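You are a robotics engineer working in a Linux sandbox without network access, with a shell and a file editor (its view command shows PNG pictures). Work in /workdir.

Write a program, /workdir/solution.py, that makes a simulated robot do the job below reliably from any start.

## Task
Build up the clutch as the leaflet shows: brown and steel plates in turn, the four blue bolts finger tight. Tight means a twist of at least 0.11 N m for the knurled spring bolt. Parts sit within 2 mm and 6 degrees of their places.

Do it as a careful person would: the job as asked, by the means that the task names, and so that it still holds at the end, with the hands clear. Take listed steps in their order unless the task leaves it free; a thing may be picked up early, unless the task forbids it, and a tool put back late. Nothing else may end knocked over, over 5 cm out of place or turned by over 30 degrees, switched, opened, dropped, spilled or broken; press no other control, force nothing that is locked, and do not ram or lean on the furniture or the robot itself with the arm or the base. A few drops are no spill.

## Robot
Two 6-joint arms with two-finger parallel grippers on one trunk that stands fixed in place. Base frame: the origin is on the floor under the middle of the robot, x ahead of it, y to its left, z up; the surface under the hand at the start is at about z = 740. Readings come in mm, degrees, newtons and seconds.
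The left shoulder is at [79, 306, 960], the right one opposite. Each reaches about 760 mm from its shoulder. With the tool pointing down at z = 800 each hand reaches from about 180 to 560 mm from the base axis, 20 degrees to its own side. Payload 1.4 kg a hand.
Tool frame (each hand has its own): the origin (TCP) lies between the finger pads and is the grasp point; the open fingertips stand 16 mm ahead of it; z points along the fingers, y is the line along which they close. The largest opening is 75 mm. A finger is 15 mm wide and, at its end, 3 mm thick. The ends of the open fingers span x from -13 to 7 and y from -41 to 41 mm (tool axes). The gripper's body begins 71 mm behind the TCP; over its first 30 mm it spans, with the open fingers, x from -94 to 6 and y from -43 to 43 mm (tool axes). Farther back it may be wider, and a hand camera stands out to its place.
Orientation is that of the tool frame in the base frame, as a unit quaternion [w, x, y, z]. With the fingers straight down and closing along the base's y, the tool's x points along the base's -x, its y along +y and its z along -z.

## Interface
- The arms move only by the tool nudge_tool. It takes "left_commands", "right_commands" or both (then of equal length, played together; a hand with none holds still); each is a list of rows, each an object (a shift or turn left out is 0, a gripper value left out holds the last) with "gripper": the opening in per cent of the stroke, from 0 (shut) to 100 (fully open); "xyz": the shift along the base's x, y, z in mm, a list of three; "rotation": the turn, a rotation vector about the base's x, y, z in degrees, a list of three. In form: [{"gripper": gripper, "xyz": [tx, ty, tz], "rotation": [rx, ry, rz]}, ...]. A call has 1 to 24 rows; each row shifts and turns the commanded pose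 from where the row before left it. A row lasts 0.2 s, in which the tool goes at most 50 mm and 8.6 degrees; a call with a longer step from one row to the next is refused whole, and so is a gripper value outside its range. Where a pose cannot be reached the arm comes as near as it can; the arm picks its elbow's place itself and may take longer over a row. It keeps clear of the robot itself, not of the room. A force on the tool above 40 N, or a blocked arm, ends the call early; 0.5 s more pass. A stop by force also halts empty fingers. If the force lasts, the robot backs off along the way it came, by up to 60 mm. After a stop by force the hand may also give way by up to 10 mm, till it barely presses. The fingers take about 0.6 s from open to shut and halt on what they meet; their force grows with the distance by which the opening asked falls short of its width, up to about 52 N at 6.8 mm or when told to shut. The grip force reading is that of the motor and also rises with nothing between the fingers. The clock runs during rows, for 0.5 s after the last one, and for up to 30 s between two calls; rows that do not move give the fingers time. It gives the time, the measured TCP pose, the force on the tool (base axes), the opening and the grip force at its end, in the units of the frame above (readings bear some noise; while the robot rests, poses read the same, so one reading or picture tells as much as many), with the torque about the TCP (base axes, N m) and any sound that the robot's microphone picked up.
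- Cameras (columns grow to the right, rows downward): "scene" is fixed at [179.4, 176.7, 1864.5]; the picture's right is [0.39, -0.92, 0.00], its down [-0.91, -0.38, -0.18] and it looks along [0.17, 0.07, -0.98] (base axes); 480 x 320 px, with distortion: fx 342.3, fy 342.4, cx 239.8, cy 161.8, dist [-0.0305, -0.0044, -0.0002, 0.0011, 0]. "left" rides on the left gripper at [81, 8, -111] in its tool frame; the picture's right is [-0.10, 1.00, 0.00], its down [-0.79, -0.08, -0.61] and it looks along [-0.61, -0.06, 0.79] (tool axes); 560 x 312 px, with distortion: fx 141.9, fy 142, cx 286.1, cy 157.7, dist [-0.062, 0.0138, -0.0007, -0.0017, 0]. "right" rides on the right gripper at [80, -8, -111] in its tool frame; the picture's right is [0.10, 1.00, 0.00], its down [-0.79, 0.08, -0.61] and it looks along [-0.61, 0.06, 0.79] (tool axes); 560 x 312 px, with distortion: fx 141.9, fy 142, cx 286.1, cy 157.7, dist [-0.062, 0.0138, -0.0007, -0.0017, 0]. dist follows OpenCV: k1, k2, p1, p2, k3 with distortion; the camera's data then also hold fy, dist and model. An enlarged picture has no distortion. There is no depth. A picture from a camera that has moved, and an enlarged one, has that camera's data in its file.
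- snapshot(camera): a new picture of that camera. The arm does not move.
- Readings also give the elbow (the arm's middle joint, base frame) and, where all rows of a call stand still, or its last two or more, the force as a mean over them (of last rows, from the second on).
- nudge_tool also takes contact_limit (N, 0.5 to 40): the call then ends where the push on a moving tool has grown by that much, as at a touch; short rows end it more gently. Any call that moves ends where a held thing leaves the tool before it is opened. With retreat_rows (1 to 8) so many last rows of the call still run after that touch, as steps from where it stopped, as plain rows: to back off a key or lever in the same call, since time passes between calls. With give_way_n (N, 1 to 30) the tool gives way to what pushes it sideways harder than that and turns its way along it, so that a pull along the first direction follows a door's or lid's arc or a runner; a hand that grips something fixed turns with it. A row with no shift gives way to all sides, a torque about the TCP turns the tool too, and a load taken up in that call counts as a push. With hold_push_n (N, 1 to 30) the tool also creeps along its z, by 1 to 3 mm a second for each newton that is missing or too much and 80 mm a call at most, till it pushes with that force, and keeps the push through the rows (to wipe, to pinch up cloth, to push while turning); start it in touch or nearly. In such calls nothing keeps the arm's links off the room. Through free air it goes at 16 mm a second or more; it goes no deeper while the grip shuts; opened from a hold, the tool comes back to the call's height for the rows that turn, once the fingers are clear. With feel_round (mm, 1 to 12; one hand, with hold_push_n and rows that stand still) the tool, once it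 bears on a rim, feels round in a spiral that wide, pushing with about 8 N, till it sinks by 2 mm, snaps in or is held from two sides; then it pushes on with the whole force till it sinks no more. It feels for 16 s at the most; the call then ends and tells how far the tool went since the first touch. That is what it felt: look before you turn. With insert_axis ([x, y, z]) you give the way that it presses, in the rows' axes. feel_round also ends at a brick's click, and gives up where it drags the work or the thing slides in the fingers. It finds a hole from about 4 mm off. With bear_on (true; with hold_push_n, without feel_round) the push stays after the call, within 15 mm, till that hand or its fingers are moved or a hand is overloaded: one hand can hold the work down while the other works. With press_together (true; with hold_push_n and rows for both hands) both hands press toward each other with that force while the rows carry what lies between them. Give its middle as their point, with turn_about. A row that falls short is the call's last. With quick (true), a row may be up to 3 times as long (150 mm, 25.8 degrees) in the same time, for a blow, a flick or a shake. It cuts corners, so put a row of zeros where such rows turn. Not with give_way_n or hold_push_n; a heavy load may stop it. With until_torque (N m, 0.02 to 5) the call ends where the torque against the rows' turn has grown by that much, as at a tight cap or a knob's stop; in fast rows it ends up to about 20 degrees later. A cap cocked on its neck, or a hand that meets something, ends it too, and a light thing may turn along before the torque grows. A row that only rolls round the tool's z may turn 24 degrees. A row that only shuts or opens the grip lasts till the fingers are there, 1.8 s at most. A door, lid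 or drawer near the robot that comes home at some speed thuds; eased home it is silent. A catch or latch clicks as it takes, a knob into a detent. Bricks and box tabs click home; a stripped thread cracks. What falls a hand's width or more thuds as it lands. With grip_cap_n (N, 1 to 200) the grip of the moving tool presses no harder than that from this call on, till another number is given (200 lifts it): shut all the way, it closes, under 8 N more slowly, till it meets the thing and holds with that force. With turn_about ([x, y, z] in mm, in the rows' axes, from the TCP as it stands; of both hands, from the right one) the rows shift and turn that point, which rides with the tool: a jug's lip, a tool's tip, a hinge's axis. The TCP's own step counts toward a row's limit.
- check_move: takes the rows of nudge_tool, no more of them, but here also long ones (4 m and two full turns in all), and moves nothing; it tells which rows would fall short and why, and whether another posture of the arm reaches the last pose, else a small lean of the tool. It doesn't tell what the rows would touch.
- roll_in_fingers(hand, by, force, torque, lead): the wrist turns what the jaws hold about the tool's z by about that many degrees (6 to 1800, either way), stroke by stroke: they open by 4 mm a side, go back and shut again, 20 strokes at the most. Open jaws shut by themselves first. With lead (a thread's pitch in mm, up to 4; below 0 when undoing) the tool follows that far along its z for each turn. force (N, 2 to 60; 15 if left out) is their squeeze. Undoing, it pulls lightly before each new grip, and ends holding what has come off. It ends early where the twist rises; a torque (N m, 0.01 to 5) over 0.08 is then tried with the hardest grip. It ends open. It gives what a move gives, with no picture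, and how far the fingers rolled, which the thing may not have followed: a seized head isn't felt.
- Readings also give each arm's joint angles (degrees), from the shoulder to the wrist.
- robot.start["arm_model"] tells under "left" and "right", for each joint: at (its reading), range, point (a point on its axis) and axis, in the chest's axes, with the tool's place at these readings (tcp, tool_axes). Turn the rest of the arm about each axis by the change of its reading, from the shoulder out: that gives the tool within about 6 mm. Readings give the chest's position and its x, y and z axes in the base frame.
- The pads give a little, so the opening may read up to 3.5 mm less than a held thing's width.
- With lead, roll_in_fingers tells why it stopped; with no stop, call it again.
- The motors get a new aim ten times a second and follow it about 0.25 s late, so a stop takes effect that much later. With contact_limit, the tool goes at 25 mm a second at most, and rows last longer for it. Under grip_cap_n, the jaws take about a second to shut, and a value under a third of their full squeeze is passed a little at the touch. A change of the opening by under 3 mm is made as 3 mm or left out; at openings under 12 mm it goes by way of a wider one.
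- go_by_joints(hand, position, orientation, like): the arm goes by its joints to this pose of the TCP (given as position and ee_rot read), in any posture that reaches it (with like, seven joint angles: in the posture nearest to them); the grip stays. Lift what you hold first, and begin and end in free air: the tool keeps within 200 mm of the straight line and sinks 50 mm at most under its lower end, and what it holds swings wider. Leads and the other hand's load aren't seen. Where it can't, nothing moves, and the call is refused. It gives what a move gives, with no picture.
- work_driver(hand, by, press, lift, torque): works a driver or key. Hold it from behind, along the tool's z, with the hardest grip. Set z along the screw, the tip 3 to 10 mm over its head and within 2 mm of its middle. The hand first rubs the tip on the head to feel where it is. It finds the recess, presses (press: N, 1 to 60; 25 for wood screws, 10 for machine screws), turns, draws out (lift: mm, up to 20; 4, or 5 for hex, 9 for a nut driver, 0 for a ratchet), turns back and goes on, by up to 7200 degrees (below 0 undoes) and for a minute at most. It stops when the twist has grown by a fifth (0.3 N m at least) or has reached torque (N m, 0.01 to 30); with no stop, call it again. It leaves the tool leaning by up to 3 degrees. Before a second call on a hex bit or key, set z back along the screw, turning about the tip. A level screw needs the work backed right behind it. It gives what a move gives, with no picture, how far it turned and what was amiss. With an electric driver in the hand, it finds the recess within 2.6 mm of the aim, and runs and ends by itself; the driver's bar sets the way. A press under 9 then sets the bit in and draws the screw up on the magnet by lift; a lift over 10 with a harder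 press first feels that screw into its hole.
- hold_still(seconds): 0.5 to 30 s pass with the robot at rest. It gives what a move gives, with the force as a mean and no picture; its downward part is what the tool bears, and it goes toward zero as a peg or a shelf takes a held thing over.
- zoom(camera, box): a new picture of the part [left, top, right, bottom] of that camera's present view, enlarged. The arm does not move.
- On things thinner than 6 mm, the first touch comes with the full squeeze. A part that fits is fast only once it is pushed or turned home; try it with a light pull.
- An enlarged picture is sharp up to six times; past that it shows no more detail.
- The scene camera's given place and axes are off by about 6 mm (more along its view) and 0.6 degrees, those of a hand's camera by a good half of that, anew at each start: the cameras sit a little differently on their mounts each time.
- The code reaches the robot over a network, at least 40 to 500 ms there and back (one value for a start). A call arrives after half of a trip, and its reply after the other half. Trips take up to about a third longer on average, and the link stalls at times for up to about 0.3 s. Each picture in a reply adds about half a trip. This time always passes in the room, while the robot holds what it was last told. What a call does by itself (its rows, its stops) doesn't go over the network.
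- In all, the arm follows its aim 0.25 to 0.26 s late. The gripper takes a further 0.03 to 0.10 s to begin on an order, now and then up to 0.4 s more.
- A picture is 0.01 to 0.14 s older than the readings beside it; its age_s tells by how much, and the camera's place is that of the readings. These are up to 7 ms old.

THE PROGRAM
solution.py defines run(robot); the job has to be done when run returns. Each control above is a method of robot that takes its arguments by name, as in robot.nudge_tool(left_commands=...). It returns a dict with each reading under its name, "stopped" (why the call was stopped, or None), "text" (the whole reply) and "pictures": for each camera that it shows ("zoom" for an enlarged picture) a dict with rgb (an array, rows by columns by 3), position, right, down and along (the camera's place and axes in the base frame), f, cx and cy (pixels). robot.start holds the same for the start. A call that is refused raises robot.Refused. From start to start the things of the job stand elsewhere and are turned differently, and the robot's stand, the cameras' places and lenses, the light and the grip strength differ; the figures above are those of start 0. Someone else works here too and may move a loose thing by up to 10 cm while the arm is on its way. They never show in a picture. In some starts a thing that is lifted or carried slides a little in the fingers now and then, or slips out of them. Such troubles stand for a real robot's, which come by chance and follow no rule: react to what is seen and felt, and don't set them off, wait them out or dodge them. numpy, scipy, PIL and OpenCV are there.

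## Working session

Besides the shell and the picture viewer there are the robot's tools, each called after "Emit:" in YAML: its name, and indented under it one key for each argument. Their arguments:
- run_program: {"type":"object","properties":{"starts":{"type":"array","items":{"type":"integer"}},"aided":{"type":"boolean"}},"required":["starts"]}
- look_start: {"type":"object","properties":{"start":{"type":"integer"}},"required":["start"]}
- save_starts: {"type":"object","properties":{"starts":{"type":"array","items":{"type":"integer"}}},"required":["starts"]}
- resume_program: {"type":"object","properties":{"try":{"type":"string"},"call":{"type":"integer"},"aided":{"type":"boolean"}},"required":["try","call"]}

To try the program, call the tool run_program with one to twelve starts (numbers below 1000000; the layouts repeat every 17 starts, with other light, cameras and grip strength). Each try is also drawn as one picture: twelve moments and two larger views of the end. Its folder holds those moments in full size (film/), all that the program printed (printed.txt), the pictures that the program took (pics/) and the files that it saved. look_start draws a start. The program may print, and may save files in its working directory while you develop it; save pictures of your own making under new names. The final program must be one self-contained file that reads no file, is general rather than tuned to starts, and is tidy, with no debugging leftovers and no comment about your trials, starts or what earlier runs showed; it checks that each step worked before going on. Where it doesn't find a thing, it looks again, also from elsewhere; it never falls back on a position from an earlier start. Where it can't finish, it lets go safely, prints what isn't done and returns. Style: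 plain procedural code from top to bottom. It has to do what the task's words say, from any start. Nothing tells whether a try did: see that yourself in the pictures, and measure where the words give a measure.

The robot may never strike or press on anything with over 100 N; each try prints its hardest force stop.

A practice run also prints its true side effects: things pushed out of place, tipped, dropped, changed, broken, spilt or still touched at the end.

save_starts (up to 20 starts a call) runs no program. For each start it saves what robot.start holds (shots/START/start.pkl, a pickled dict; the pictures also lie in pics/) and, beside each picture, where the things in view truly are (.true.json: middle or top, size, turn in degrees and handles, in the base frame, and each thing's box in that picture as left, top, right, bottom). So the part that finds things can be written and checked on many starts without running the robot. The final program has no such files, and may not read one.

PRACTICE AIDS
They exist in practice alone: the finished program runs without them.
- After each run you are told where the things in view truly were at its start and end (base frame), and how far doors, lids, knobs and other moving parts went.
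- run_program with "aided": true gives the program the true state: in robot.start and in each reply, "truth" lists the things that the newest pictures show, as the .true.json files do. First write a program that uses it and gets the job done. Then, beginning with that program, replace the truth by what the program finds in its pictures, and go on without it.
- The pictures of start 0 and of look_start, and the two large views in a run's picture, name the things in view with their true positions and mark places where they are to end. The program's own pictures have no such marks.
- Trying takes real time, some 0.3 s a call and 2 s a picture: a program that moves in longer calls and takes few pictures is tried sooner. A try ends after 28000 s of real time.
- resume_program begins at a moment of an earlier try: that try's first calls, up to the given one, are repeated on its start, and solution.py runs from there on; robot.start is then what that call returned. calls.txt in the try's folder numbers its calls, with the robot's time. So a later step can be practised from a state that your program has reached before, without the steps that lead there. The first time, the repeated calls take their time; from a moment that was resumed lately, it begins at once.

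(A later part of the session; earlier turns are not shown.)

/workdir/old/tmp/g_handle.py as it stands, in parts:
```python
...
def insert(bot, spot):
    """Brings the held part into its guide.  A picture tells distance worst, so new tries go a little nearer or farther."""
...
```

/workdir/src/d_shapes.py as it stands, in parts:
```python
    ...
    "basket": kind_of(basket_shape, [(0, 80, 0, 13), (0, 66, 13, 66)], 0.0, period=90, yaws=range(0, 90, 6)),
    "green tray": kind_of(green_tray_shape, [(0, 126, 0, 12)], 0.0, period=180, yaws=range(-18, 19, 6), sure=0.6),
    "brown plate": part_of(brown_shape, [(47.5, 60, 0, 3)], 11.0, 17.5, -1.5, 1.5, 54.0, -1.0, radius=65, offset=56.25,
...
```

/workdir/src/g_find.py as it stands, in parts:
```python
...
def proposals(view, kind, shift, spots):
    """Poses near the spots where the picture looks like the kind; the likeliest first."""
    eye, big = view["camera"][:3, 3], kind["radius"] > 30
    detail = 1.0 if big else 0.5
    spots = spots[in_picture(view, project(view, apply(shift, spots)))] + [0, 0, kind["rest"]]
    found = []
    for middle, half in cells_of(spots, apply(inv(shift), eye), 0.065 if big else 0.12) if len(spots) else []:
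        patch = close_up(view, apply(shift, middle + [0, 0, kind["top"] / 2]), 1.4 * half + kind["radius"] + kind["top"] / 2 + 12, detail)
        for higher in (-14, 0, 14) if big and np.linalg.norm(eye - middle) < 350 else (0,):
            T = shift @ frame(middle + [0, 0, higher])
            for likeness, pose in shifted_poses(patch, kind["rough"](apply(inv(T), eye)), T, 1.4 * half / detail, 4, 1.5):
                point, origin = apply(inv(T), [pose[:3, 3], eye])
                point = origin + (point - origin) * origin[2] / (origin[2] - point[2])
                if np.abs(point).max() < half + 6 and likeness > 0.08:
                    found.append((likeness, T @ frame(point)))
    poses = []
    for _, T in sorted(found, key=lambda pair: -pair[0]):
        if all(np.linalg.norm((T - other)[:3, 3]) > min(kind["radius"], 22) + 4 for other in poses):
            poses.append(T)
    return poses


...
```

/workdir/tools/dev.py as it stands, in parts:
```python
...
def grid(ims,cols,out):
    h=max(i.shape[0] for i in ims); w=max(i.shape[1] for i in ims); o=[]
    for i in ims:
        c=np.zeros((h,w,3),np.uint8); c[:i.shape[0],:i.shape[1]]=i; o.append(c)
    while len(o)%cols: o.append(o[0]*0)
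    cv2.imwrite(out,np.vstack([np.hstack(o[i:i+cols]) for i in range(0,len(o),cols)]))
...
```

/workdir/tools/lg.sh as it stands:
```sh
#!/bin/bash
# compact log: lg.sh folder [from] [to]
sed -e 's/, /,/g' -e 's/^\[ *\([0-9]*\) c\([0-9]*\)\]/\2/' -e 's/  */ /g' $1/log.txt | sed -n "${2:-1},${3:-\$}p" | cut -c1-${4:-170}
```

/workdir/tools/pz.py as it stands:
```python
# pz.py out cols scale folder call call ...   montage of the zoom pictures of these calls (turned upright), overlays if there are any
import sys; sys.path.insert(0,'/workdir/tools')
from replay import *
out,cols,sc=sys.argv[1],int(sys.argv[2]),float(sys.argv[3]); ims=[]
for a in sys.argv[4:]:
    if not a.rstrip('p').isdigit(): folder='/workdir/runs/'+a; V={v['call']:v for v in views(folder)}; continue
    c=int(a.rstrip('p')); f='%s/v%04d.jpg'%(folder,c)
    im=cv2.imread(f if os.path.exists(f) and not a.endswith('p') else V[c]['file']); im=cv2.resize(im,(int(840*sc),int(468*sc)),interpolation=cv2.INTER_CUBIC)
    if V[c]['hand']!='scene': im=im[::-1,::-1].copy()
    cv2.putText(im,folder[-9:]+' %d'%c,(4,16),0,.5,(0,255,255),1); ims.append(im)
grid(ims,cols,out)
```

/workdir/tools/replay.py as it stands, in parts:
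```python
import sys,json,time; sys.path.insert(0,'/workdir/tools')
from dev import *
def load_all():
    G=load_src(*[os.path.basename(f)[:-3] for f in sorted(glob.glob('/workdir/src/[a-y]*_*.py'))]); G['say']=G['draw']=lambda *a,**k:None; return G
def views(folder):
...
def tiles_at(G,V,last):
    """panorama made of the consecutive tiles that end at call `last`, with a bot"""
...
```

Emit:
run_program:
  starts: [0,2,3,5,7,9,10,13]
  aided: true

```text
start 0: the program ran to its end; ended at 397 s after 330 calls; force stops 0; side effects: none; picture: runs/032_start0/film.png
truly, at the start (base frame, mm): clutch basket on its stand middle [499.0, 291.0, 773.0], turned -92.0 degrees; brown friction plate middle [469.0, 674.0, 752.0], turned -68.0 degrees; steel drive plate middle [477.0, 47.0, 752.0], turned -90.0 degrees; brown friction plate middle [468.0, 520.0, 752.0], turned -68.0 degrees; steel drive plate middle [323.0, 47.0, 752.0], turned -90.0 degrees; brown friction plate middle [315.0, 675.0, 752.0], turned -68.0 degrees; steel drive plate middle [323.0, -107.0, 752.0], turned -90.0 degrees; brown friction plate middle [314.0, 521.0, 752.0], turned -68.0 degrees; clutch push rod middle [271.0, 372.0, 762.0], turned -97.0 degrees; clutch pusher middle [264.0, 321.0, 754.0], turned -97.0 degrees; needle thrust bearing middle [258.0, 269.0, 752.0], turned -97.0 degrees; thrust washer middle [251.0, 217.0, 752.0], turned -97.0 degrees; red pressure plate middle [477.0, -107.0, 761.0], turned -90.0 degrees; clutch spring middle [358.0, 361.0, 759.0], turned -97.0 degrees; clutch spring middle [352.0, 310.0, 759.0], turned -97.0 degrees; clutch spring middle [345.0, 258.0, 759.0], turned -97.0 degrees
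truly, at the end (base frame, mm): clutch basket on its stand middle [499.0, 291.0, 773.0], turned -92.0 degrees; brown friction plate middle [469.0, 674.0, 752.0], turned -68.0 degrees; steel drive plate middle [477.0, 47.0, 752.0], turned -90.0 degrees; brown friction plate middle [468.0, 520.0, 752.0], turned -68.0 degrees; steel drive plate middle [423.0, 188.0, 751.0], turned -69.0 degrees; brown friction plate middle [315.0, 675.0, 752.0], turned -68.0 degrees; steel drive plate middle [323.0, -107.0, 752.0], turned -90.0 degrees; brown friction plate middle [387.0, 439.0, 754.0], turned -79.0 degrees; clutch pusher middle [269.0, 323.0, 754.0], turned -97.0 degrees; needle thrust bearing middle [333.0, 301.0, 745.0], turned 116.0 degrees; thrust washer middle [283.0, 218.0, 752.0], turned -92.0 degrees; red pressure plate middle [477.0, -107.0, 761.0], turned -90.0 degrees; clutch spring middle [359.0, 361.0, 759.0], turned -97.0 degrees; clutch spring middle [355.0, 309.0, 759.0], turned -98.0 degrees; clutch spring middle [397.0, 214.0, 748.0], turned 170.0 degrees; clutch spring middle [339.0, 206.0, 759.0], turned -97.0 degrees

start 2: the program ran to its end; ended at 344 s after 330 calls; force stops 0; side effects: none; picture: runs/032_start2/film.png
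truly, at the start (base frame, mm): clutch basket on its stand middle [590.0, 79.0, 773.0], turned -92.0 degrees; brown friction plate middle [584.0, 459.0, 752.0], turned -62.0 degrees; steel drive plate middle [577.0, -153.0, 752.0], turned -90.0 degrees; brown friction plate middle [598.0, 306.0, 752.0], turned -62.0 degrees; steel drive plate middle [423.0, -153.0, 752.0], turned -90.0 degrees; brown friction plate middle [430.0, 445.0, 752.0], turned -62.0 degrees; steel drive plate middle [423.0, -307.0, 752.0], turned -90.0 degrees; brown friction plate middle [444.0, 292.0, 752.0], turned -62.0 degrees; clutch push rod middle [359.0, 143.0, 762.0], turned -93.0 degrees; clutch pusher middle [357.0, 91.0, 754.0], turned -93.0 degrees; needle thrust bearing middle [354.0, 39.0, 752.0], turned -93.0 degrees; thrust washer middle [352.0, -13.0, 752.0], turned -93.0 degrees; red pressure plate middle [577.0, -307.0, 761.0], turned -90.0 degrees; clutch spring middle [456.0, 158.0, 759.0], turned 66.0 degrees; clutch spring middle [458.0, 73.0, 759.0], turned 35.0 degrees; clutch spring middle [442.0, 35.0, 759.0], turned -93.0 degrees
truly, at the end (base frame, mm): clutch basket on its stand middle [590.0, 79.0, 773.0], turned -92.0 degrees; brown friction plate middle [584.0, 459.0, 752.0], turned -62.0 degrees; steel drive plate middle [577.0, -153.0, 752.0], turned -90.0 degrees; brown friction plate middle [598.0, 306.0, 752.0], turned -62.0 degrees; steel drive plate middle [558.0, 23.0, 781.0], turned -81.0 degrees; brown friction plate middle [430.0, 445.0, 752.0], turned -62.0 degrees; steel drive plate middle [423.0, -307.0, 752.0], turned -90.0 degrees; brown friction plate middle [548.0, 168.0, 777.0], turned -81.0 degrees; clutch push rod middle [387.0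, 142.0, 748.0], turned -176.0 degrees; clutch pusher middle [441.0, 87.0, 754.0], turned -92.0 degrees; needle thrust bearing middle [362.0, 33.0, 751.0], turned -91.0 degrees; thrust washer middle [379.0, 13.0, 745.0], turned 156.0 degrees; red pressure plate middle [577.0, -307.0, 761.0], turned -90.0 degrees; clutch spring middle [453.0, 118.0, 752.0], turned -128.0 degrees; clutch spring middle [457.0, 97.0, 760.0], turned 55.0 degrees; clutch spring middle [443.0, 35.0, 759.0], turned -93.0 degrees

start 3: the program ran to its end; ended at 348 s after 336 calls; force stops 0; side effects: none; picture: runs/032_start3/film.png
truly, at the start (base frame, mm): clutch basket on its stand middle [502.0, 132.0, 773.0], turned -97.0 degrees; brown friction plate middle [480.0, 503.0, 752.0], turned -65.0 degrees; steel drive plate middle [477.0, -103.0, 752.0], turned -90.0 degrees; brown friction plate middle [488.0, 349.0, 752.0], turned -65.0 degrees; steel drive plate middle [323.0, -103.0, 752.0], turned -90.0 degrees; brown friction plate middle [327.0, 496.0, 752.0], turned -65.0 degrees; steel drive plate middle [323.0, -257.0, 752.0], turned -90.0 degrees; brown friction plate middle [334.0, 342.0, 752.0], turned -65.0 degrees; clutch push rod middle [273.0, 202.0, 762.0], turned -95.0 degrees; clutch pusher middle [269.0, 150.0, 754.0], turned -95.0 degrees; needle thrust bearing middle [264.0, 98.0, 752.0], turned -95.0 degrees; thrust washer middle [260.0, 47.0, 752.0], turned -95.0 degrees; red pressure plate middle [477.0, -257.0, 761.0], turned -90.0 degrees; clutch spring middle [361.0, 195.0, 759.0], turned -95.0 degrees; clutch spring middle [356.0, 143.0, 759.0], turned -95.0 degrees; clutch spring middle [352.0, 91.0, 759.0], turned -95.0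 degrees
truly, at the end (base frame, mm): clutch basket on its stand middle [502.0, 132.0, 773.0], turned -97.0 degrees; brown friction plate middle [480.0, 503.0, 752.0], turned -65.0 degrees; steel drive plate middle [477.0, -103.0, 752.0], turned -90.0 degrees; brown friction plate middle [488.0, 349.0, 752.0], turned -65.0 degrees; steel drive plate middle [324.0, -104.0, 752.0], turned -90.0 degrees; brown friction plate middle [327.0, 496.0, 752.0], turned -65.0 degrees; steel drive plate middle [323.0, -257.0, 752.0], turned -90.0 degrees; brown friction plate middle [437.0, 221.0, 776.0], turned -85.0 degrees; clutch pusher middle [283.0, 138.0, 754.0], turned -96.0 degrees; needle thrust bearing middle [286.0, 75.0, 745.0], turned 179.0 degrees; thrust washer middle [402.0, 129.0, 741.0], turned -51.0 degrees; red pressure plate middle [477.0, -257.0, 761.0], turned -90.0 degrees; clutch spring middle [362.0, 193.0, 759.0], turned -95.0 degrees; clutch spring middle [329.0, 136.0, 759.0], turned -95.0 degrees; clutch spring middle [352.0, 91.0, 759.0], turned -95.0 degrees; clutch spring middle [348.0, 55.0, 759.0], turned 23.0 degrees

start 5: the program ran to its end; ended at 444 s after 365 calls; force stops 0; side effects: none; picture: runs/032_start5/film.png
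truly, at the start (base frame, mm): clutch basket on its stand middle [491.0, 241.0, 773.0], turned -81.0 degrees; brown friction plate middle [458.0, 602.0, 752.0], turned -67.0 degrees; steel drive plate middle [477.0, -3.0, 752.0], turned -90.0 degrees; brown friction plate middle [458.0, 448.0, 752.0], turned -67.0 degrees; steel drive plate middle [323.0, -3.0, 752.0], turned -90.0 degrees; brown friction plate middle [304.0, 601.0, 752.0], turned -67.0 degrees; steel drive plate middle [323.0, -157.0, 752.0], turned -90.0 degrees; brown friction plate middle [304.0, 447.0, 752.0], turned -67.0 degrees; clutch push rod middle [267.0, 296.0, 762.0], turned -96.0 degrees; clutch pusher middle [261.0, 244.0, 754.0], turned -96.0 degrees; needle thrust bearing middle [256.0, 192.0, 752.0], turned -96.0 degrees; thrust washer middle [251.0, 141.0, 752.0], turned -96.0 degrees; red pressure plate middle [516.0, -150.0, 761.0], turned 105.0 degrees; clutch spring middle [354.0, 287.0, 759.0], turned -96.0 degrees; clutch spring middle [349.0, 235.0, 759.0], turned -96.0 degrees; clutch spring middle [344.0, 184.0, 759.0], turned -96.0 degrees
truly, at the end (base frame, mm): clutch basket on its stand middle [491.0, 241.0, 773.0], turned -81.0 degrees; brown friction plate middle [458.0, 602.0, 752.0], turned -67.0 degrees; steel drive plate middle [477.0, -3.0, 752.0], turned -90.0 degrees; brown friction plate middle [458.0, 448.0, 752.0], turned -67.0 degrees; steel drive plate middle [333.0, -10.0, 752.0], turned -90.0 degrees; brown friction plate middle [304.0, 601.0, 752.0], turned -67.0 degrees; steel drive plate middle [323.0, -157.0, 752.0], turned -90.0 degrees; brown friction plate middle [410.0, 338.0, 763.0], turned -74.0 degrees; clutch push rod middle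 [347.0, 263.0, 748.0], turned -149.0 degrees; clutch pusher middle [333.0, 252.0, 754.0], turned -173.0 degrees; needle thrust bearing middle [311.0, 220.0, 745.0], turned 50.0 degrees; thrust washer middle [423.0, 177.0, 741.0], turned -52.0 degrees; red pressure plate middle [516.0, -150.0, 761.0], turned 105.0 degrees; clutch spring middle [368.0, 308.0, 756.0], turned 132.0 degrees; clutch spring middle [400.0, 204.0, 749.0], turned 179.0 degrees; clutch spring middle [344.0, 184.0, 759.0], turned -96.0 degrees

start 7: the program ran to its end; ended at 437 s after 314 calls; force stops 0; side effects: none; picture: runs/032_start7/film.png
truly, at the start (base frame, mm): clutch basket on its stand middle [548.0, 131.0, 773.0], turned -82.0 degrees; brown friction plate middle [512.0, 496.0, 752.0], turned -70.0 degrees; steel drive plate middle [527.0, -103.0, 752.0], turned -90.0 degrees; brown friction plate middle [506.0, 342.0, 752.0], turned -70.0 degrees; steel drive plate middle [373.0, -103.0, 752.0], turned -90.0 degrees; brown friction plate middle [358.0, 502.0, 752.0], turned -70.0 degrees; steel drive plate middle [373.0, -257.0, 752.0], turned -90.0 degrees; brown friction plate middle [352.0, 348.0, 752.0], turned -70.0 degrees; clutch push rod middle [319.0, 197.0, 762.0], turned -89.0 degrees; clutch pusher middle [320.0, 145.0, 754.0], turned -89.0 degrees; needle thrust bearing middle [321.0, 93.0, 752.0], turned -89.0 degrees; thrust washer middle [322.0, 41.0, 752.0], turned -89.0 degrees; red pressure plate middle [517.0, -244.0, 761.0], turned 14.0 degrees; clutch spring middle [407.0, 199.0, 759.0], turned -89.0 degrees; clutch spring middle [408.0, 147.0, 759.0], turned -89.0 degrees; clutch spring middle [399.0, 75.0, 759.0],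 turned 157.0 degrees
truly, at the end (base frame, mm): clutch basket on its stand middle [548.0, 131.0, 773.0], turned -82.0 degrees; brown friction plate middle [512.0, 496.0, 752.0], turned -70.0 degrees; steel drive plate middle [527.0, -103.0, 752.0], turned -90.0 degrees; brown friction plate middle [506.0, 342.0, 752.0], turned -70.0 degrees; steel drive plate middle [510.0, 58.0, 774.0], turned -108.0 degrees; brown friction plate middle [358.0, 502.0, 752.0], turned -70.0 degrees; steel drive plate middle [373.0, -257.0, 752.0], turned -90.0 degrees; brown friction plate middle [453.0, 233.0, 754.0], turned -77.0 degrees; clutch push rod middle [406.0, 161.0, 748.0], turned -107.0 degrees; clutch pusher middle [311.0, 57.0, 754.0], turned -178.0 degrees; needle thrust bearing middle [401.0, 103.0, 745.0], turned -82.0 degrees; thrust washer middle [384.0, 47.0, 754.0], turned 3.0 degrees; red pressure plate middle [517.0, -244.0, 761.0], turned 14.0 degrees; clutch spring middle [523.0, 121.0, 786.0], turned 153.0 degrees; clutch spring middle [410.0, 146.0, 759.0], turned -89.0 degrees; clutch spring middle [399.0, 75.0, 759.0], turned 157.0 degrees

start 9: the program ran to its end; ended at 473 s after 308 calls; force stops 1, the hardest at 40 N; side effects: none; picture: runs/032_start9/film.png
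truly, at the start (base frame, mm): clutch basket on its stand middle [586.0, 149.0, 773.0], turned -82.0 degrees; brown friction plate middle [596.0, 556.0, 752.0], turned -74.0 degrees; steel drive plate middle [577.0, -53.0, 752.0], turned -90.0 degrees; brown friction plate middle [579.0, 403.0, 752.0], turned -74.0 degrees; steel drive plate middle [423.0, -53.0, 752.0], turned -90.0 degrees; brown friction plate middle [443.0, 573.0, 752.0], turned -74.0 degrees; steel drive plate middle [423.0, -207.0, 752.0], turned -90.0 degrees; brown friction plate middle [426.0, 420.0, 752.0], turned -74.0 degrees; clutch push rod middle [364.0, 248.0, 762.0], turned -90.0 degrees; clutch pusher middle [364.0, 196.0, 754.0], turned -90.0 degrees; needle thrust bearing middle [364.0, 144.0, 752.0], turned -90.0 degrees; thrust washer middle [364.0, 92.0, 752.0], turned -90.0 degrees; red pressure plate middle [595.0, -208.0, 761.0], turned 146.0 degrees; clutch spring middle [452.0, 248.0, 759.0], turned -90.0 degrees; clutch spring middle [571.0, 272.0, 755.0], turned -175.0 degrees; clutch spring middle [452.0, 144.0, 759.0], turned -90.0 degrees
truly, at the end (base frame, mm): clutch basket on its stand middle [586.0, 149.0, 773.0], turned -82.0 degrees; brown friction plate middle [596.0, 556.0, 752.0], turned -74.0 degrees; steel drive plate middle [577.0, -53.0, 752.0], turned -90.0 degrees; brown friction plate middle [579.0, 403.0, 752.0], turned -74.0 degrees; steel drive plate middle [425.0, -53.0, 752.0], turned -90.0 degrees; brown friction plate middle [443.0, 573.0, 752.0], turned -74.0 degrees; steel drive plate middle [423.0, -207.0, 752.0], turned -90.0 degrees; brown friction plate middle [539.0, 261.0, 763.0], turned -99.0 degrees; clutch pusher middle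 [375.0, 195.0, 754.0], turned -92.0 degrees; needle thrust bearing middle [381.0, 156.0, 749.0], turned -103.0 degrees; thrust washer middle [373.0, 88.0, 750.0], turned -101.0 degrees; red pressure plate middle [595.0, -208.0, 761.0], turned 146.0 degrees; clutch spring middle [467.0, 250.0, 759.0], turned -87.0 degrees; clutch spring middle [571.0, 272.0, 755.0], turned -175.0 degrees; clutch spring middle [457.0, 143.0, 759.0], turned -90.0 degrees; clutch spring middle [466.0, 99.0, 759.0], turned -63.0 degrees

start 10: the program ran to its end; ended at 369 s after 315 calls; force stops 0; side effects: none; picture: runs/032_start10/film.png
truly, at the start (base frame, mm): clutch basket on its stand middle [507.0, 105.0, 773.0], turned -93.0 degrees; brown friction plate middle [495.0, 510.0, 752.0], turned -76.0 degrees; steel drive plate middle [461.0, -105.0, 752.0], turned -92.0 degrees; brown friction plate middle [473.0, 358.0, 752.0], turned -76.0 degrees; steel drive plate middle [307.0, -100.0, 752.0], turned -92.0 degrees; brown friction plate middle [342.0, 532.0, 752.0], turned -76.0 degrees; steel drive plate middle [302.0, -254.0, 752.0], turned -92.0 degrees; brown friction plate middle [320.0, 380.0, 752.0], turned -76.0 degrees; clutch push rod middle [264.0, 198.0, 762.0], turned -90.0 degrees; clutch pusher middle [264.0, 146.0, 754.0], turned -90.0 degrees; needle thrust bearing middle [264.0, 94.0, 752.0], turned -90.0 degrees; thrust washer middle [264.0, 42.0, 752.0], turned -90.0 degrees; red pressure plate middle [469.0, -257.0, 761.0], turned -178.0 degrees; clutch spring middle [397.0, 87.0, 755.0], turned -179.0 degrees; clutch spring middle [345.0, 185.0, 759.0], turned 84.0 degrees; clutch spring middle [352.0, 94.0, 759.0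], turned -90.0 degrees
truly, at the end (base frame, mm): clutch basket on its stand middle [507.0, 105.0, 773.0], turned -93.0 degrees; brown friction plate middle [495.0, 510.0, 752.0], turned -76.0 degrees; steel drive plate middle [461.0, -105.0, 752.0], turned -92.0 degrees; brown friction plate middle [473.0, 358.0, 752.0], turned -76.0 degrees; steel drive plate middle [463.0, 65.0, 777.0], turned -84.0 degrees; brown friction plate middle [342.0, 532.0, 752.0], turned -76.0 degrees; steel drive plate middle [302.0, -254.0, 752.0], turned -92.0 degrees; brown friction plate middle [349.0, 348.0, 754.0], turned -84.0 degrees; clutch push rod middle [457.0, 126.0, 797.0], turned 32.0 degrees; clutch pusher middle [264.0, 146.0, 754.0], turned -90.0 degrees; needle thrust bearing middle [416.0, 87.0, 741.0], turned -75.0 degrees; thrust washer middle [288.0, 44.0, 745.0], turned -114.0 degrees; red pressure plate middle [469.0, -258.0, 761.0], turned -178.0 degrees; clutch spring middle [395.0, 87.0, 755.0], turned -179.0 degrees; clutch spring middle [352.0, 182.0, 759.0], turned 74.0 degrees; clutch spring middle [354.0, 92.0, 759.0], turned -90.0 degrees

start 13: the program ran to its end; ended at 358 s after 320 calls; force stops 0; side effects: none; picture: runs/032_start13/film.png
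truly, at the start (base frame, mm): clutch basket on its stand middle [534.0, 54.0, 773.0], turned -83.0 degrees; brown friction plate middle [561.0, 424.0, 752.0], turned -69.0 degrees; steel drive plate middle [527.0, -203.0, 752.0], turned -90.0 degrees; brown friction plate middle [557.0, 270.0, 752.0], turned -69.0 degrees; steel drive plate middle [373.0, -203.0, 752.0], turned -90.0 degrees; brown friction plate middle [407.0, 428.0, 752.0], turned -69.0 degrees; steel drive plate middle [373.0, -357.0, 752.0], turned -90.0 degrees; brown friction plate middle [403.0, 274.0, 752.0], turned -69.0 degrees; clutch push rod middle [314.0, 98.0, 762.0], turned -90.0 degrees; clutch pusher middle [314.0, 46.0, 754.0], turned -90.0 degrees; needle thrust bearing middle [314.0, -6.0, 752.0], turned -90.0 degrees; thrust washer middle [314.0, -58.0, 752.0], turned -90.0 degrees; red pressure plate middle [527.0, -357.0, 761.0], turned -90.0 degrees; clutch spring middle [402.0, 98.0, 759.0], turned -90.0 degrees; clutch spring middle [414.0, 50.0, 759.0], turned 30.0 degrees; clutch spring middle [402.0, -6.0, 759.0], turned -90.0 degrees
truly, at the end (base frame, mm): clutch basket on its stand middle [534.0, 54.0, 773.0], turned -83.0 degrees; brown friction plate middle [561.0, 424.0, 752.0], turned -69.0 degrees; steel drive plate middle [527.0, -203.0, 752.0], turned -90.0 degrees; brown friction plate middle [557.0, 270.0, 752.0], turned -69.0 degrees; steel drive plate middle [373.0, -203.0, 752.0], turned -90.0 degrees; brown friction plate middle [407.0, 428.0, 752.0], turned -69.0 degrees; steel drive plate middle [373.0, -357.0, 752.0], turned -90.0 degrees; brown friction plate middle [415.0, 271.0, 752.0], turned -71.0 degrees; clutch push rod middle [367.0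, 89.0, 748.0], turned 103.0 degrees; clutch pusher middle [370.0, 68.0, 754.0], turned -76.0 degrees; needle thrust bearing middle [441.0, 63.0, 741.0], turned 29.0 degrees; red pressure plate middle [527.0, -357.0, 761.0], turned -90.0 degrees; clutch spring middle [406.0, 96.0, 759.0], turned -90.0 degrees; clutch spring middle [508.0, 57.0, 786.0], turned -125.0 degrees; clutch spring middle [402.0, -6.0, 759.0], turned -90.0 degrees; clutch spring middle [402.0, -58.0, 759.0], turned -90.0 degrees
```

```bash
cd /workdir; cat > /tmp/d1.py <<'EOF'
import pickle,glob,numpy as np
WORD = {'pressure plate': 'red pres', 'push rod': 'rod', 'needle bearing': 'bearing', 'spring': 'clutch spring', 'brown plate': 'brown', 'steel plate': 'steel','bolt':'bolt'}
def drops(d):
    f=open(d+'/drops.pkl','rb'); out=[]
    while True:
        try: out.append(pickle.load(f))
        except EOFError: return out
if __name__=='__main__':
  rows={}
  for d in sorted(glob.glob('/workdir/runs/032_*')):
    for x in drops(d):
        t=[t for t in x['truth'] if WORD.get(x['name'],x['name']) in t['name'] and 'tray' not in t['name']]
        t.sort(key=lambda t:np.hypot(*(np.array(t['centre'][:2])-x['point'][:2]))-(60 if t['tilt']>3 else 0))
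        if t:
            c=t[0]; rows.setdefault(x['name'],[]).append('%s:%d d%.0f z%s t%d'%(d.split('start')[1],x['call'],np.hypot(*(np.array(c['centre'][:2])-x['point'][:2])),int(c['centre'][2]-740),c['tilt']))
        else: rows.setdefault(x['name'],[]).append('%s:%d ?'%(d.split('start')[1],x['call']))
  for k,v in rows.items(): print(k,' | '.join(v))
  print(x['truth'][3])
EOF
python3 /tmp/d1.py; grep -h TROUBLE runs/032_*/log.txt | cut -c1-150
```

```text
push rod 0:73 d74 z22 t0 | 10:67 d51 z57 t81 | 13:77 d56 z8 t90 | 2:78 d65 z21 t26 | 3:76 d59 z22 t0 | 5:75 d64 z22 t0 | 7:66 d142 z8 t90 | 9:75 d30 z22 t0
pusher 0:103 d15 z14 t0 | 10:90 d21 z14 t0 | 13:105 d60 z14 t0 | 2:105 d68 z14 t0 | 3:101 d36 z14 t0 | 5:118 d81 z14 t123 | 7:91 d135 z14 t123 | 9:100 d46 z14 t0
needle bearing 0:130 d89 z5 t180 | 10:118 d78 z1 t180 | 13:137 d96 z1 t0 | 2:132 d52 z11 t27 | 3:130 d36 z5 t180 | 5:148 d35 z5 t180 | 7:117 d66 z5 t0
spring 0:155 d106 z9 t90 | 0:205 d15 z19 t0 | 10:148 d28 z19 t0 | 10:200 d17 z19 t0 | 13:162 d33 z19 t0 | 13:213 d29 z47 t140 | 2:158 d41 z12 t90 | 2:209 d130 z20 t93 | 3:156 d3 z19 t0 | 3:210 d107 z19 t180 | 5:175 d22 z16 t73 | 5:241 d64 z8 t90 | 7:144 d20 z46 t140 | 7:193 d11 z19 t0 | 9:134 d43 z19 t0 | 9:185 d20 z19 t0
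bolt 0:180 ? | 0:232 ? | 10:173 ? | 10:225 ? | 13:187 ? | 13:245 ? | 2:185 ? | 2:234 ? | 3:183 ? | 3:237 ? | 5:204 ? | 5:268 ? | 7:168 ? | 7:220 ? | 9:159 ? | 9:213 ?
washer 0:261 d85 z12 t39 | 10:253 d22 z5 t180 | 13:271 d31 z42 t72 | 2:260 d68 z5 t180 | 3:263 d100 z1 t180 | 5:296 d36 z1 t180 | 7:249 d72 z14 t133 | 9:238 d120 z10 t153
brown plate 0:287 d110 z14 t2 | 10:278 d78 z14 t1 | 13:296 d81 z12 t0 | 2:285 d106 z37 t24 | 3:291 d75 z36 t23 | 5:323 d89 z23 t7 | 7:275 d72 z14 t2 | 9:264 d120 z23 t20
steel plate 0:314 d95 z11 t10 | 10:304 d42 z37 t39 | 2:310 d54 z41 t44 | 3:317 d29 z12 t0 | 5:349 d78 z12 t0 | 7:300 d73 z34 t34 | 9:291 d28 z12 t0
{'name': 'brown friction plate', 'centre': [579.0, 403.0, 752.0], 'size': [130.0, 130.0, 3.0], 'yaw': -74.0, 'tilt': 0, 'foot_top_z': [751.0, 754.0]}
[ 341 c300] TROUBLE steel plate the steel plate is not where it was seen
[ 170 c110] TROUBLE needle bearing the left arm stopped: stopped in row 1 (left hand): the force on the tool passed its limit at 40 N (the readings ar
```

```bash
cd /workdir; cat > /tmp/d2.py <<'EOF'
import sys; sys.path.insert(0,'/workdir/tools'); sys.path.insert(0,'/tmp')
from replay import *
from d1 import drops
G=load_all(); ims=[]
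for s in (0,2,3,5,7,9,10,13):
    d='/workdir/runs/032_start%d'%s; V=views(d)
    x=[x for x in drops(d) if x['name']=='washer'][0]
    bot,view=tiles_at(G,V,x['call'])
    b=bot['places']; mid=(b['basket'][0][:3,3]*0.35+b['green tray'][0][:3,3]*0.65)
    p=G['close_up'](view,G['apply'](bot['shift']['left'],mid),165,0.66)
    im=np.clip(p['image'],0,255).astype(np.uint8)[::-1,::-1,::-1].copy(); cv2.putText(im,str(s),(4,16),0,.6,(0,255,255),1); ims.append(im)
grid(ims,4,'/tmp/m.png')
EOF
python3 /tmp/d2.py
```

```text
(no output)
```

View /tmp/m.png

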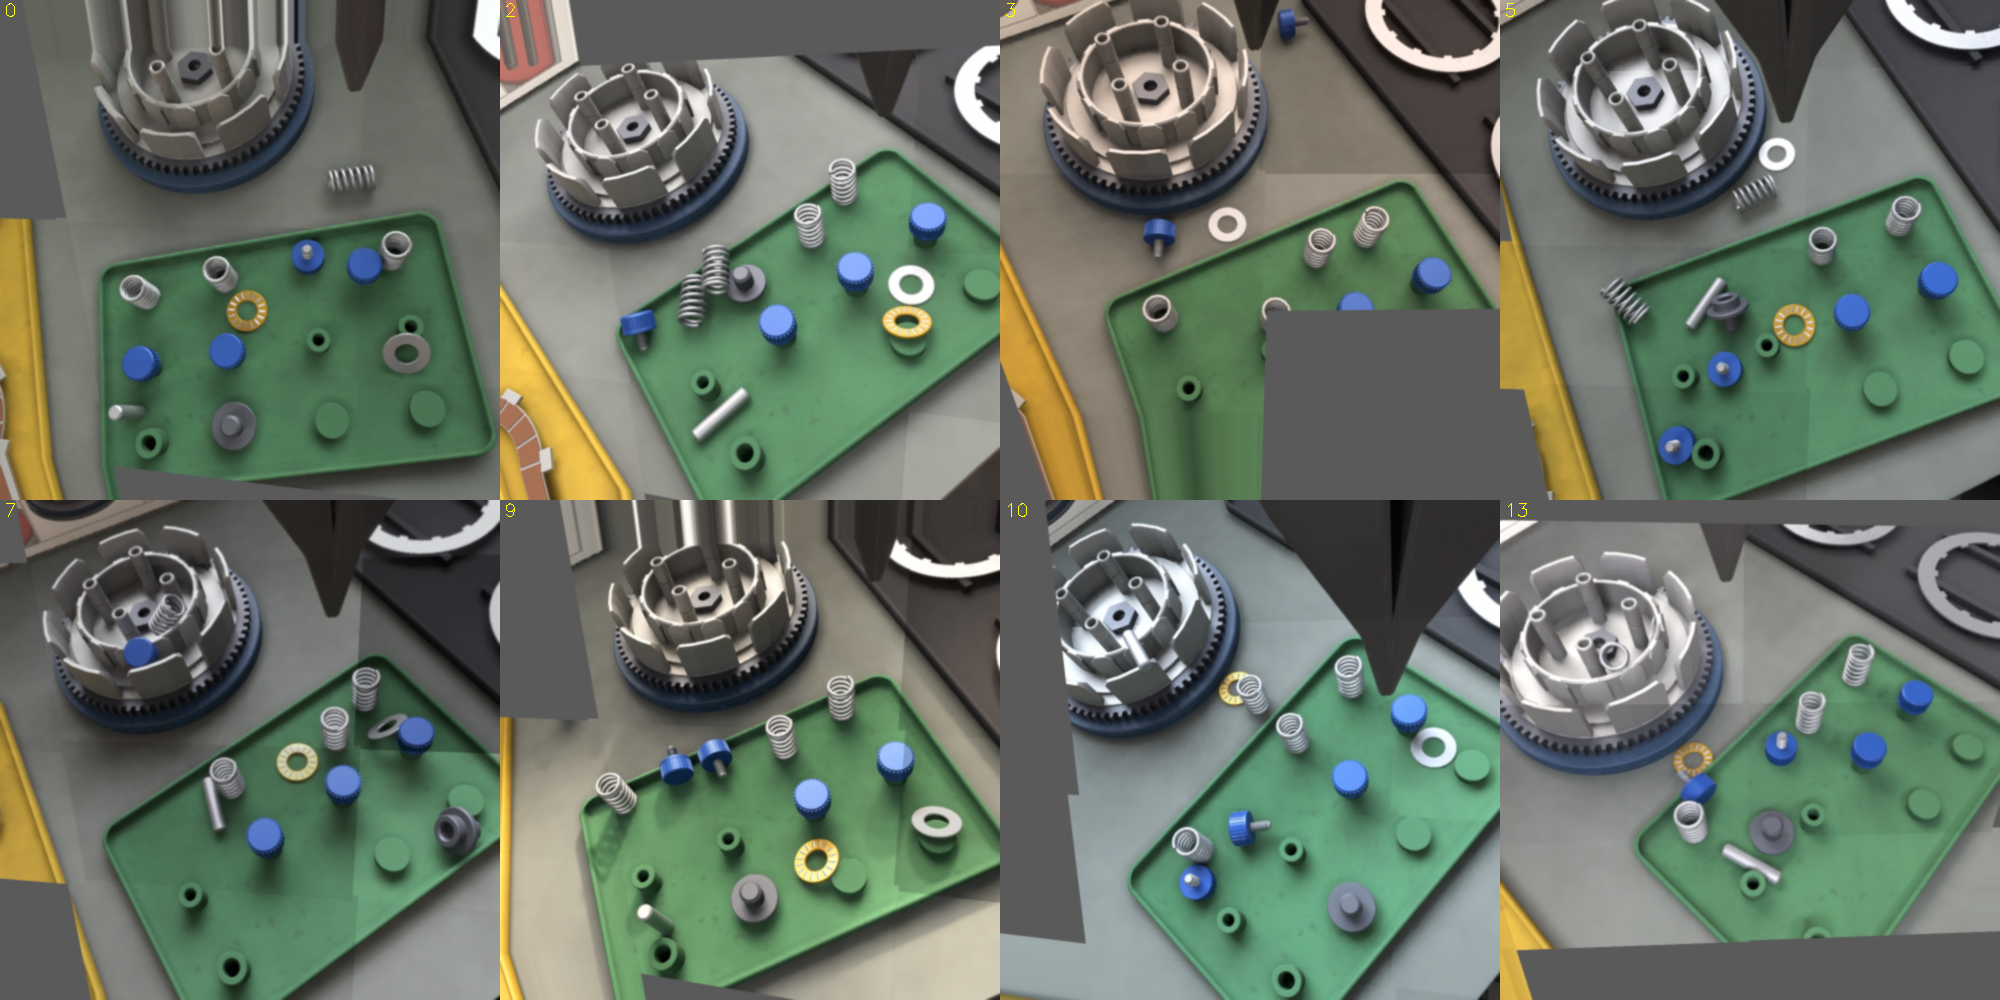

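```bash
cd /workdir; tools/lg.sh runs/030_start21 | awk '$1>=326 && $1<=372' | cut -c1-150; python3 tools/pz.py /tmp/m.png 2 1.1 030_start21 340 348 350 350p
```

```text
326 find left {'needle b': (1,[1.0,0.0]),'washer': (0,[0.26,0.2]),'spring': (0,[0.27,0.22]),'bolt': (0,[0.48,0.47,0.3,0.24,0.2])}
326 found needle bearing [2.39,-0.75,2.59,-0.04,1.51,0.01] 1 True
326 plan left needle bearing 52 -29.64 175.77
328 part 0.86 [0.22,2.58,0.3,0.2,1.01,-0.0]
328 steer 0.0 aside [0.34,-4.29,0.12] above 12.02 turn 1.2 pressed 0.0
330 part 0.72 [-3.87,2.42,0.53,-0.3,0.35,0.0]
330 steer 0.0 aside [5.12,-1.29,0.06] above 0.06 turn 0.9 pressed 0.0
332 part 0.86 [0.15,0.52,0.35,-0.14,1.16,-0.0]
332 steer 0.0 aside [-0.15,2.44,-0.08] above -0.54 turn 0.88 pressed 0.0
334 part 0.7 [-1.12,-0.22,-0.15,-0.31,0.35,0.0]
334 steer 0.0 aside [1.07,-0.4,0.02] above -0.07 turn 1.1 pressed 0.0
335 grip 24.4 54.0 [-0.67,0.9,-0.03,-0.58,-0.78,-0.51]
337 held 0.83 [0.37,0.16,0.31,0.65,0.74,0.0] 24.4
337 bring left needle bearing 0 93.88 [11.13,58.31,69.95,2.44,72.31,-12.43]
339 basket 0.91 ([-0.45,0.05,-2.32,0.03,0.25,-0.02],np.float64(1.0))
340 held 0.85 [0.35,0.07,0.24,0.64,0.99,0.0] 24.4
342 basket 0.77 
342 held 0.92 [0.28,0.02,0.45,0.6,0.62,0.0] 24.4
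342 steer 3.5 aside [-0.57,-0.93,0.04] above 11.78 turn 0.46 pressed 0.0
344 basket 0.71 
344 held 0.86 [0.2,-0.1,0.48,0.88,0.71,0.0] 24.4
344 steer 3.5 aside [0.12,-1.13,0.03] above 4.7 turn 0.22 pressed 0.0
346 basket 0.68 
346 held 0.95 [0.33,0.13,0.49,1.09,0.4,0.0] 24.4
346 steer 3.5 aside [-0.66,-1.13,0.04] above 3.46 turn 0.72 pressed 0.0
348 basket 0.69 
348 held 0.81 [0.06,-0.02,0.45,0.76,0.67,0.0] 24.4
348 steer 3.5 aside [0.5,0.28,-0.01] above 4.1 turn 0.39 pressed 0.0
350 basket 0.62 
350 lower -2.5 aside [3.23,0.57,-0.07] above 2.35 turn 1.66 [-4.0,1.2,4.3]
352 basket 0.69 
352 held 0.83 [0.0,-0.13,0.49,0.95,0.71,0.0] 24.4
352 steer 3.5 aside [0.42,-1.27,0.03] above 4.32 turn 0.5 pressed 0.0
354 basket 0.66 
354 held 0.94 [0.42,0.08,0.49,0.87,0.37,0.0] 24.4
354 steer 3.5 aside [0.52,0.42,-0.02] above 3.21 turn 0.55 pressed 0.0
356 basket 0.61 
356 lower -2.5 aside [2.68,1.08,-0.07] above 2.2 turn 1.79 [-0.7,0.4,3.6]
358 basket 0.65 
358 held 0.88 [0.1,-0.06,0.47,0.92,0.66,0.0] 24.4
358 steer 3.5 aside [-1.32,-0.29,0.03] above 3.89 turn 0.64 pressed 0.0
360 basket 0.69 
360 held 0.92 [0.13,-0.07,0.49,1.06,0.61,0.0] 24.4
360 steer 3.5 aside [-1.21,-0.39,0.03] above 3.66 turn 0.76 pressed 0.0
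362 basket 0.66 
362 held 0.92 [0.19,-0.03,0.49,1.12,0.52,0.0] 24.4
362 steer 3.5 aside [-0.92,0.02,0.01] above 3.48 turn 0.6 pressed 0.0
364 basket 0.67 
364 held 0.77 [0.27,0.02,0.45,1.08,0.72,0.0] 24.4
364 steer 3.5 aside [0.03,0.88,-0.03] above 2.83 turn 0.5 pressed 0.0
366 basket 0.62 
366 lower -2.5 aside [3.32,1.14,-0.09] above 2.09 turn 1.52 [-5.4,1.5,4.6]
368 basket 0.67 
368 held 0.9 [0.16,-0.03,0.44,0.93,0.68,0.0] 24.4
368 steer 3.5 aside [-0.06,0.17,-0.0] above 3.66 turn 0.33 pressed 0.0
370 basket 0.61 
370 lower -2.5 aside [3.61,0.84,-0.08] above 2.29 turn 1.57 [-2.3,0.6,4.3]
372 basket 0.68 
372 held 0.89 [0.08,-0.1,0.46,1.23,0.69,0.0] 24.4
372 steer 3.5 aside [1.66,-0.66,-0.0] above 3.77 turn 0.84 pressed 0.0
```

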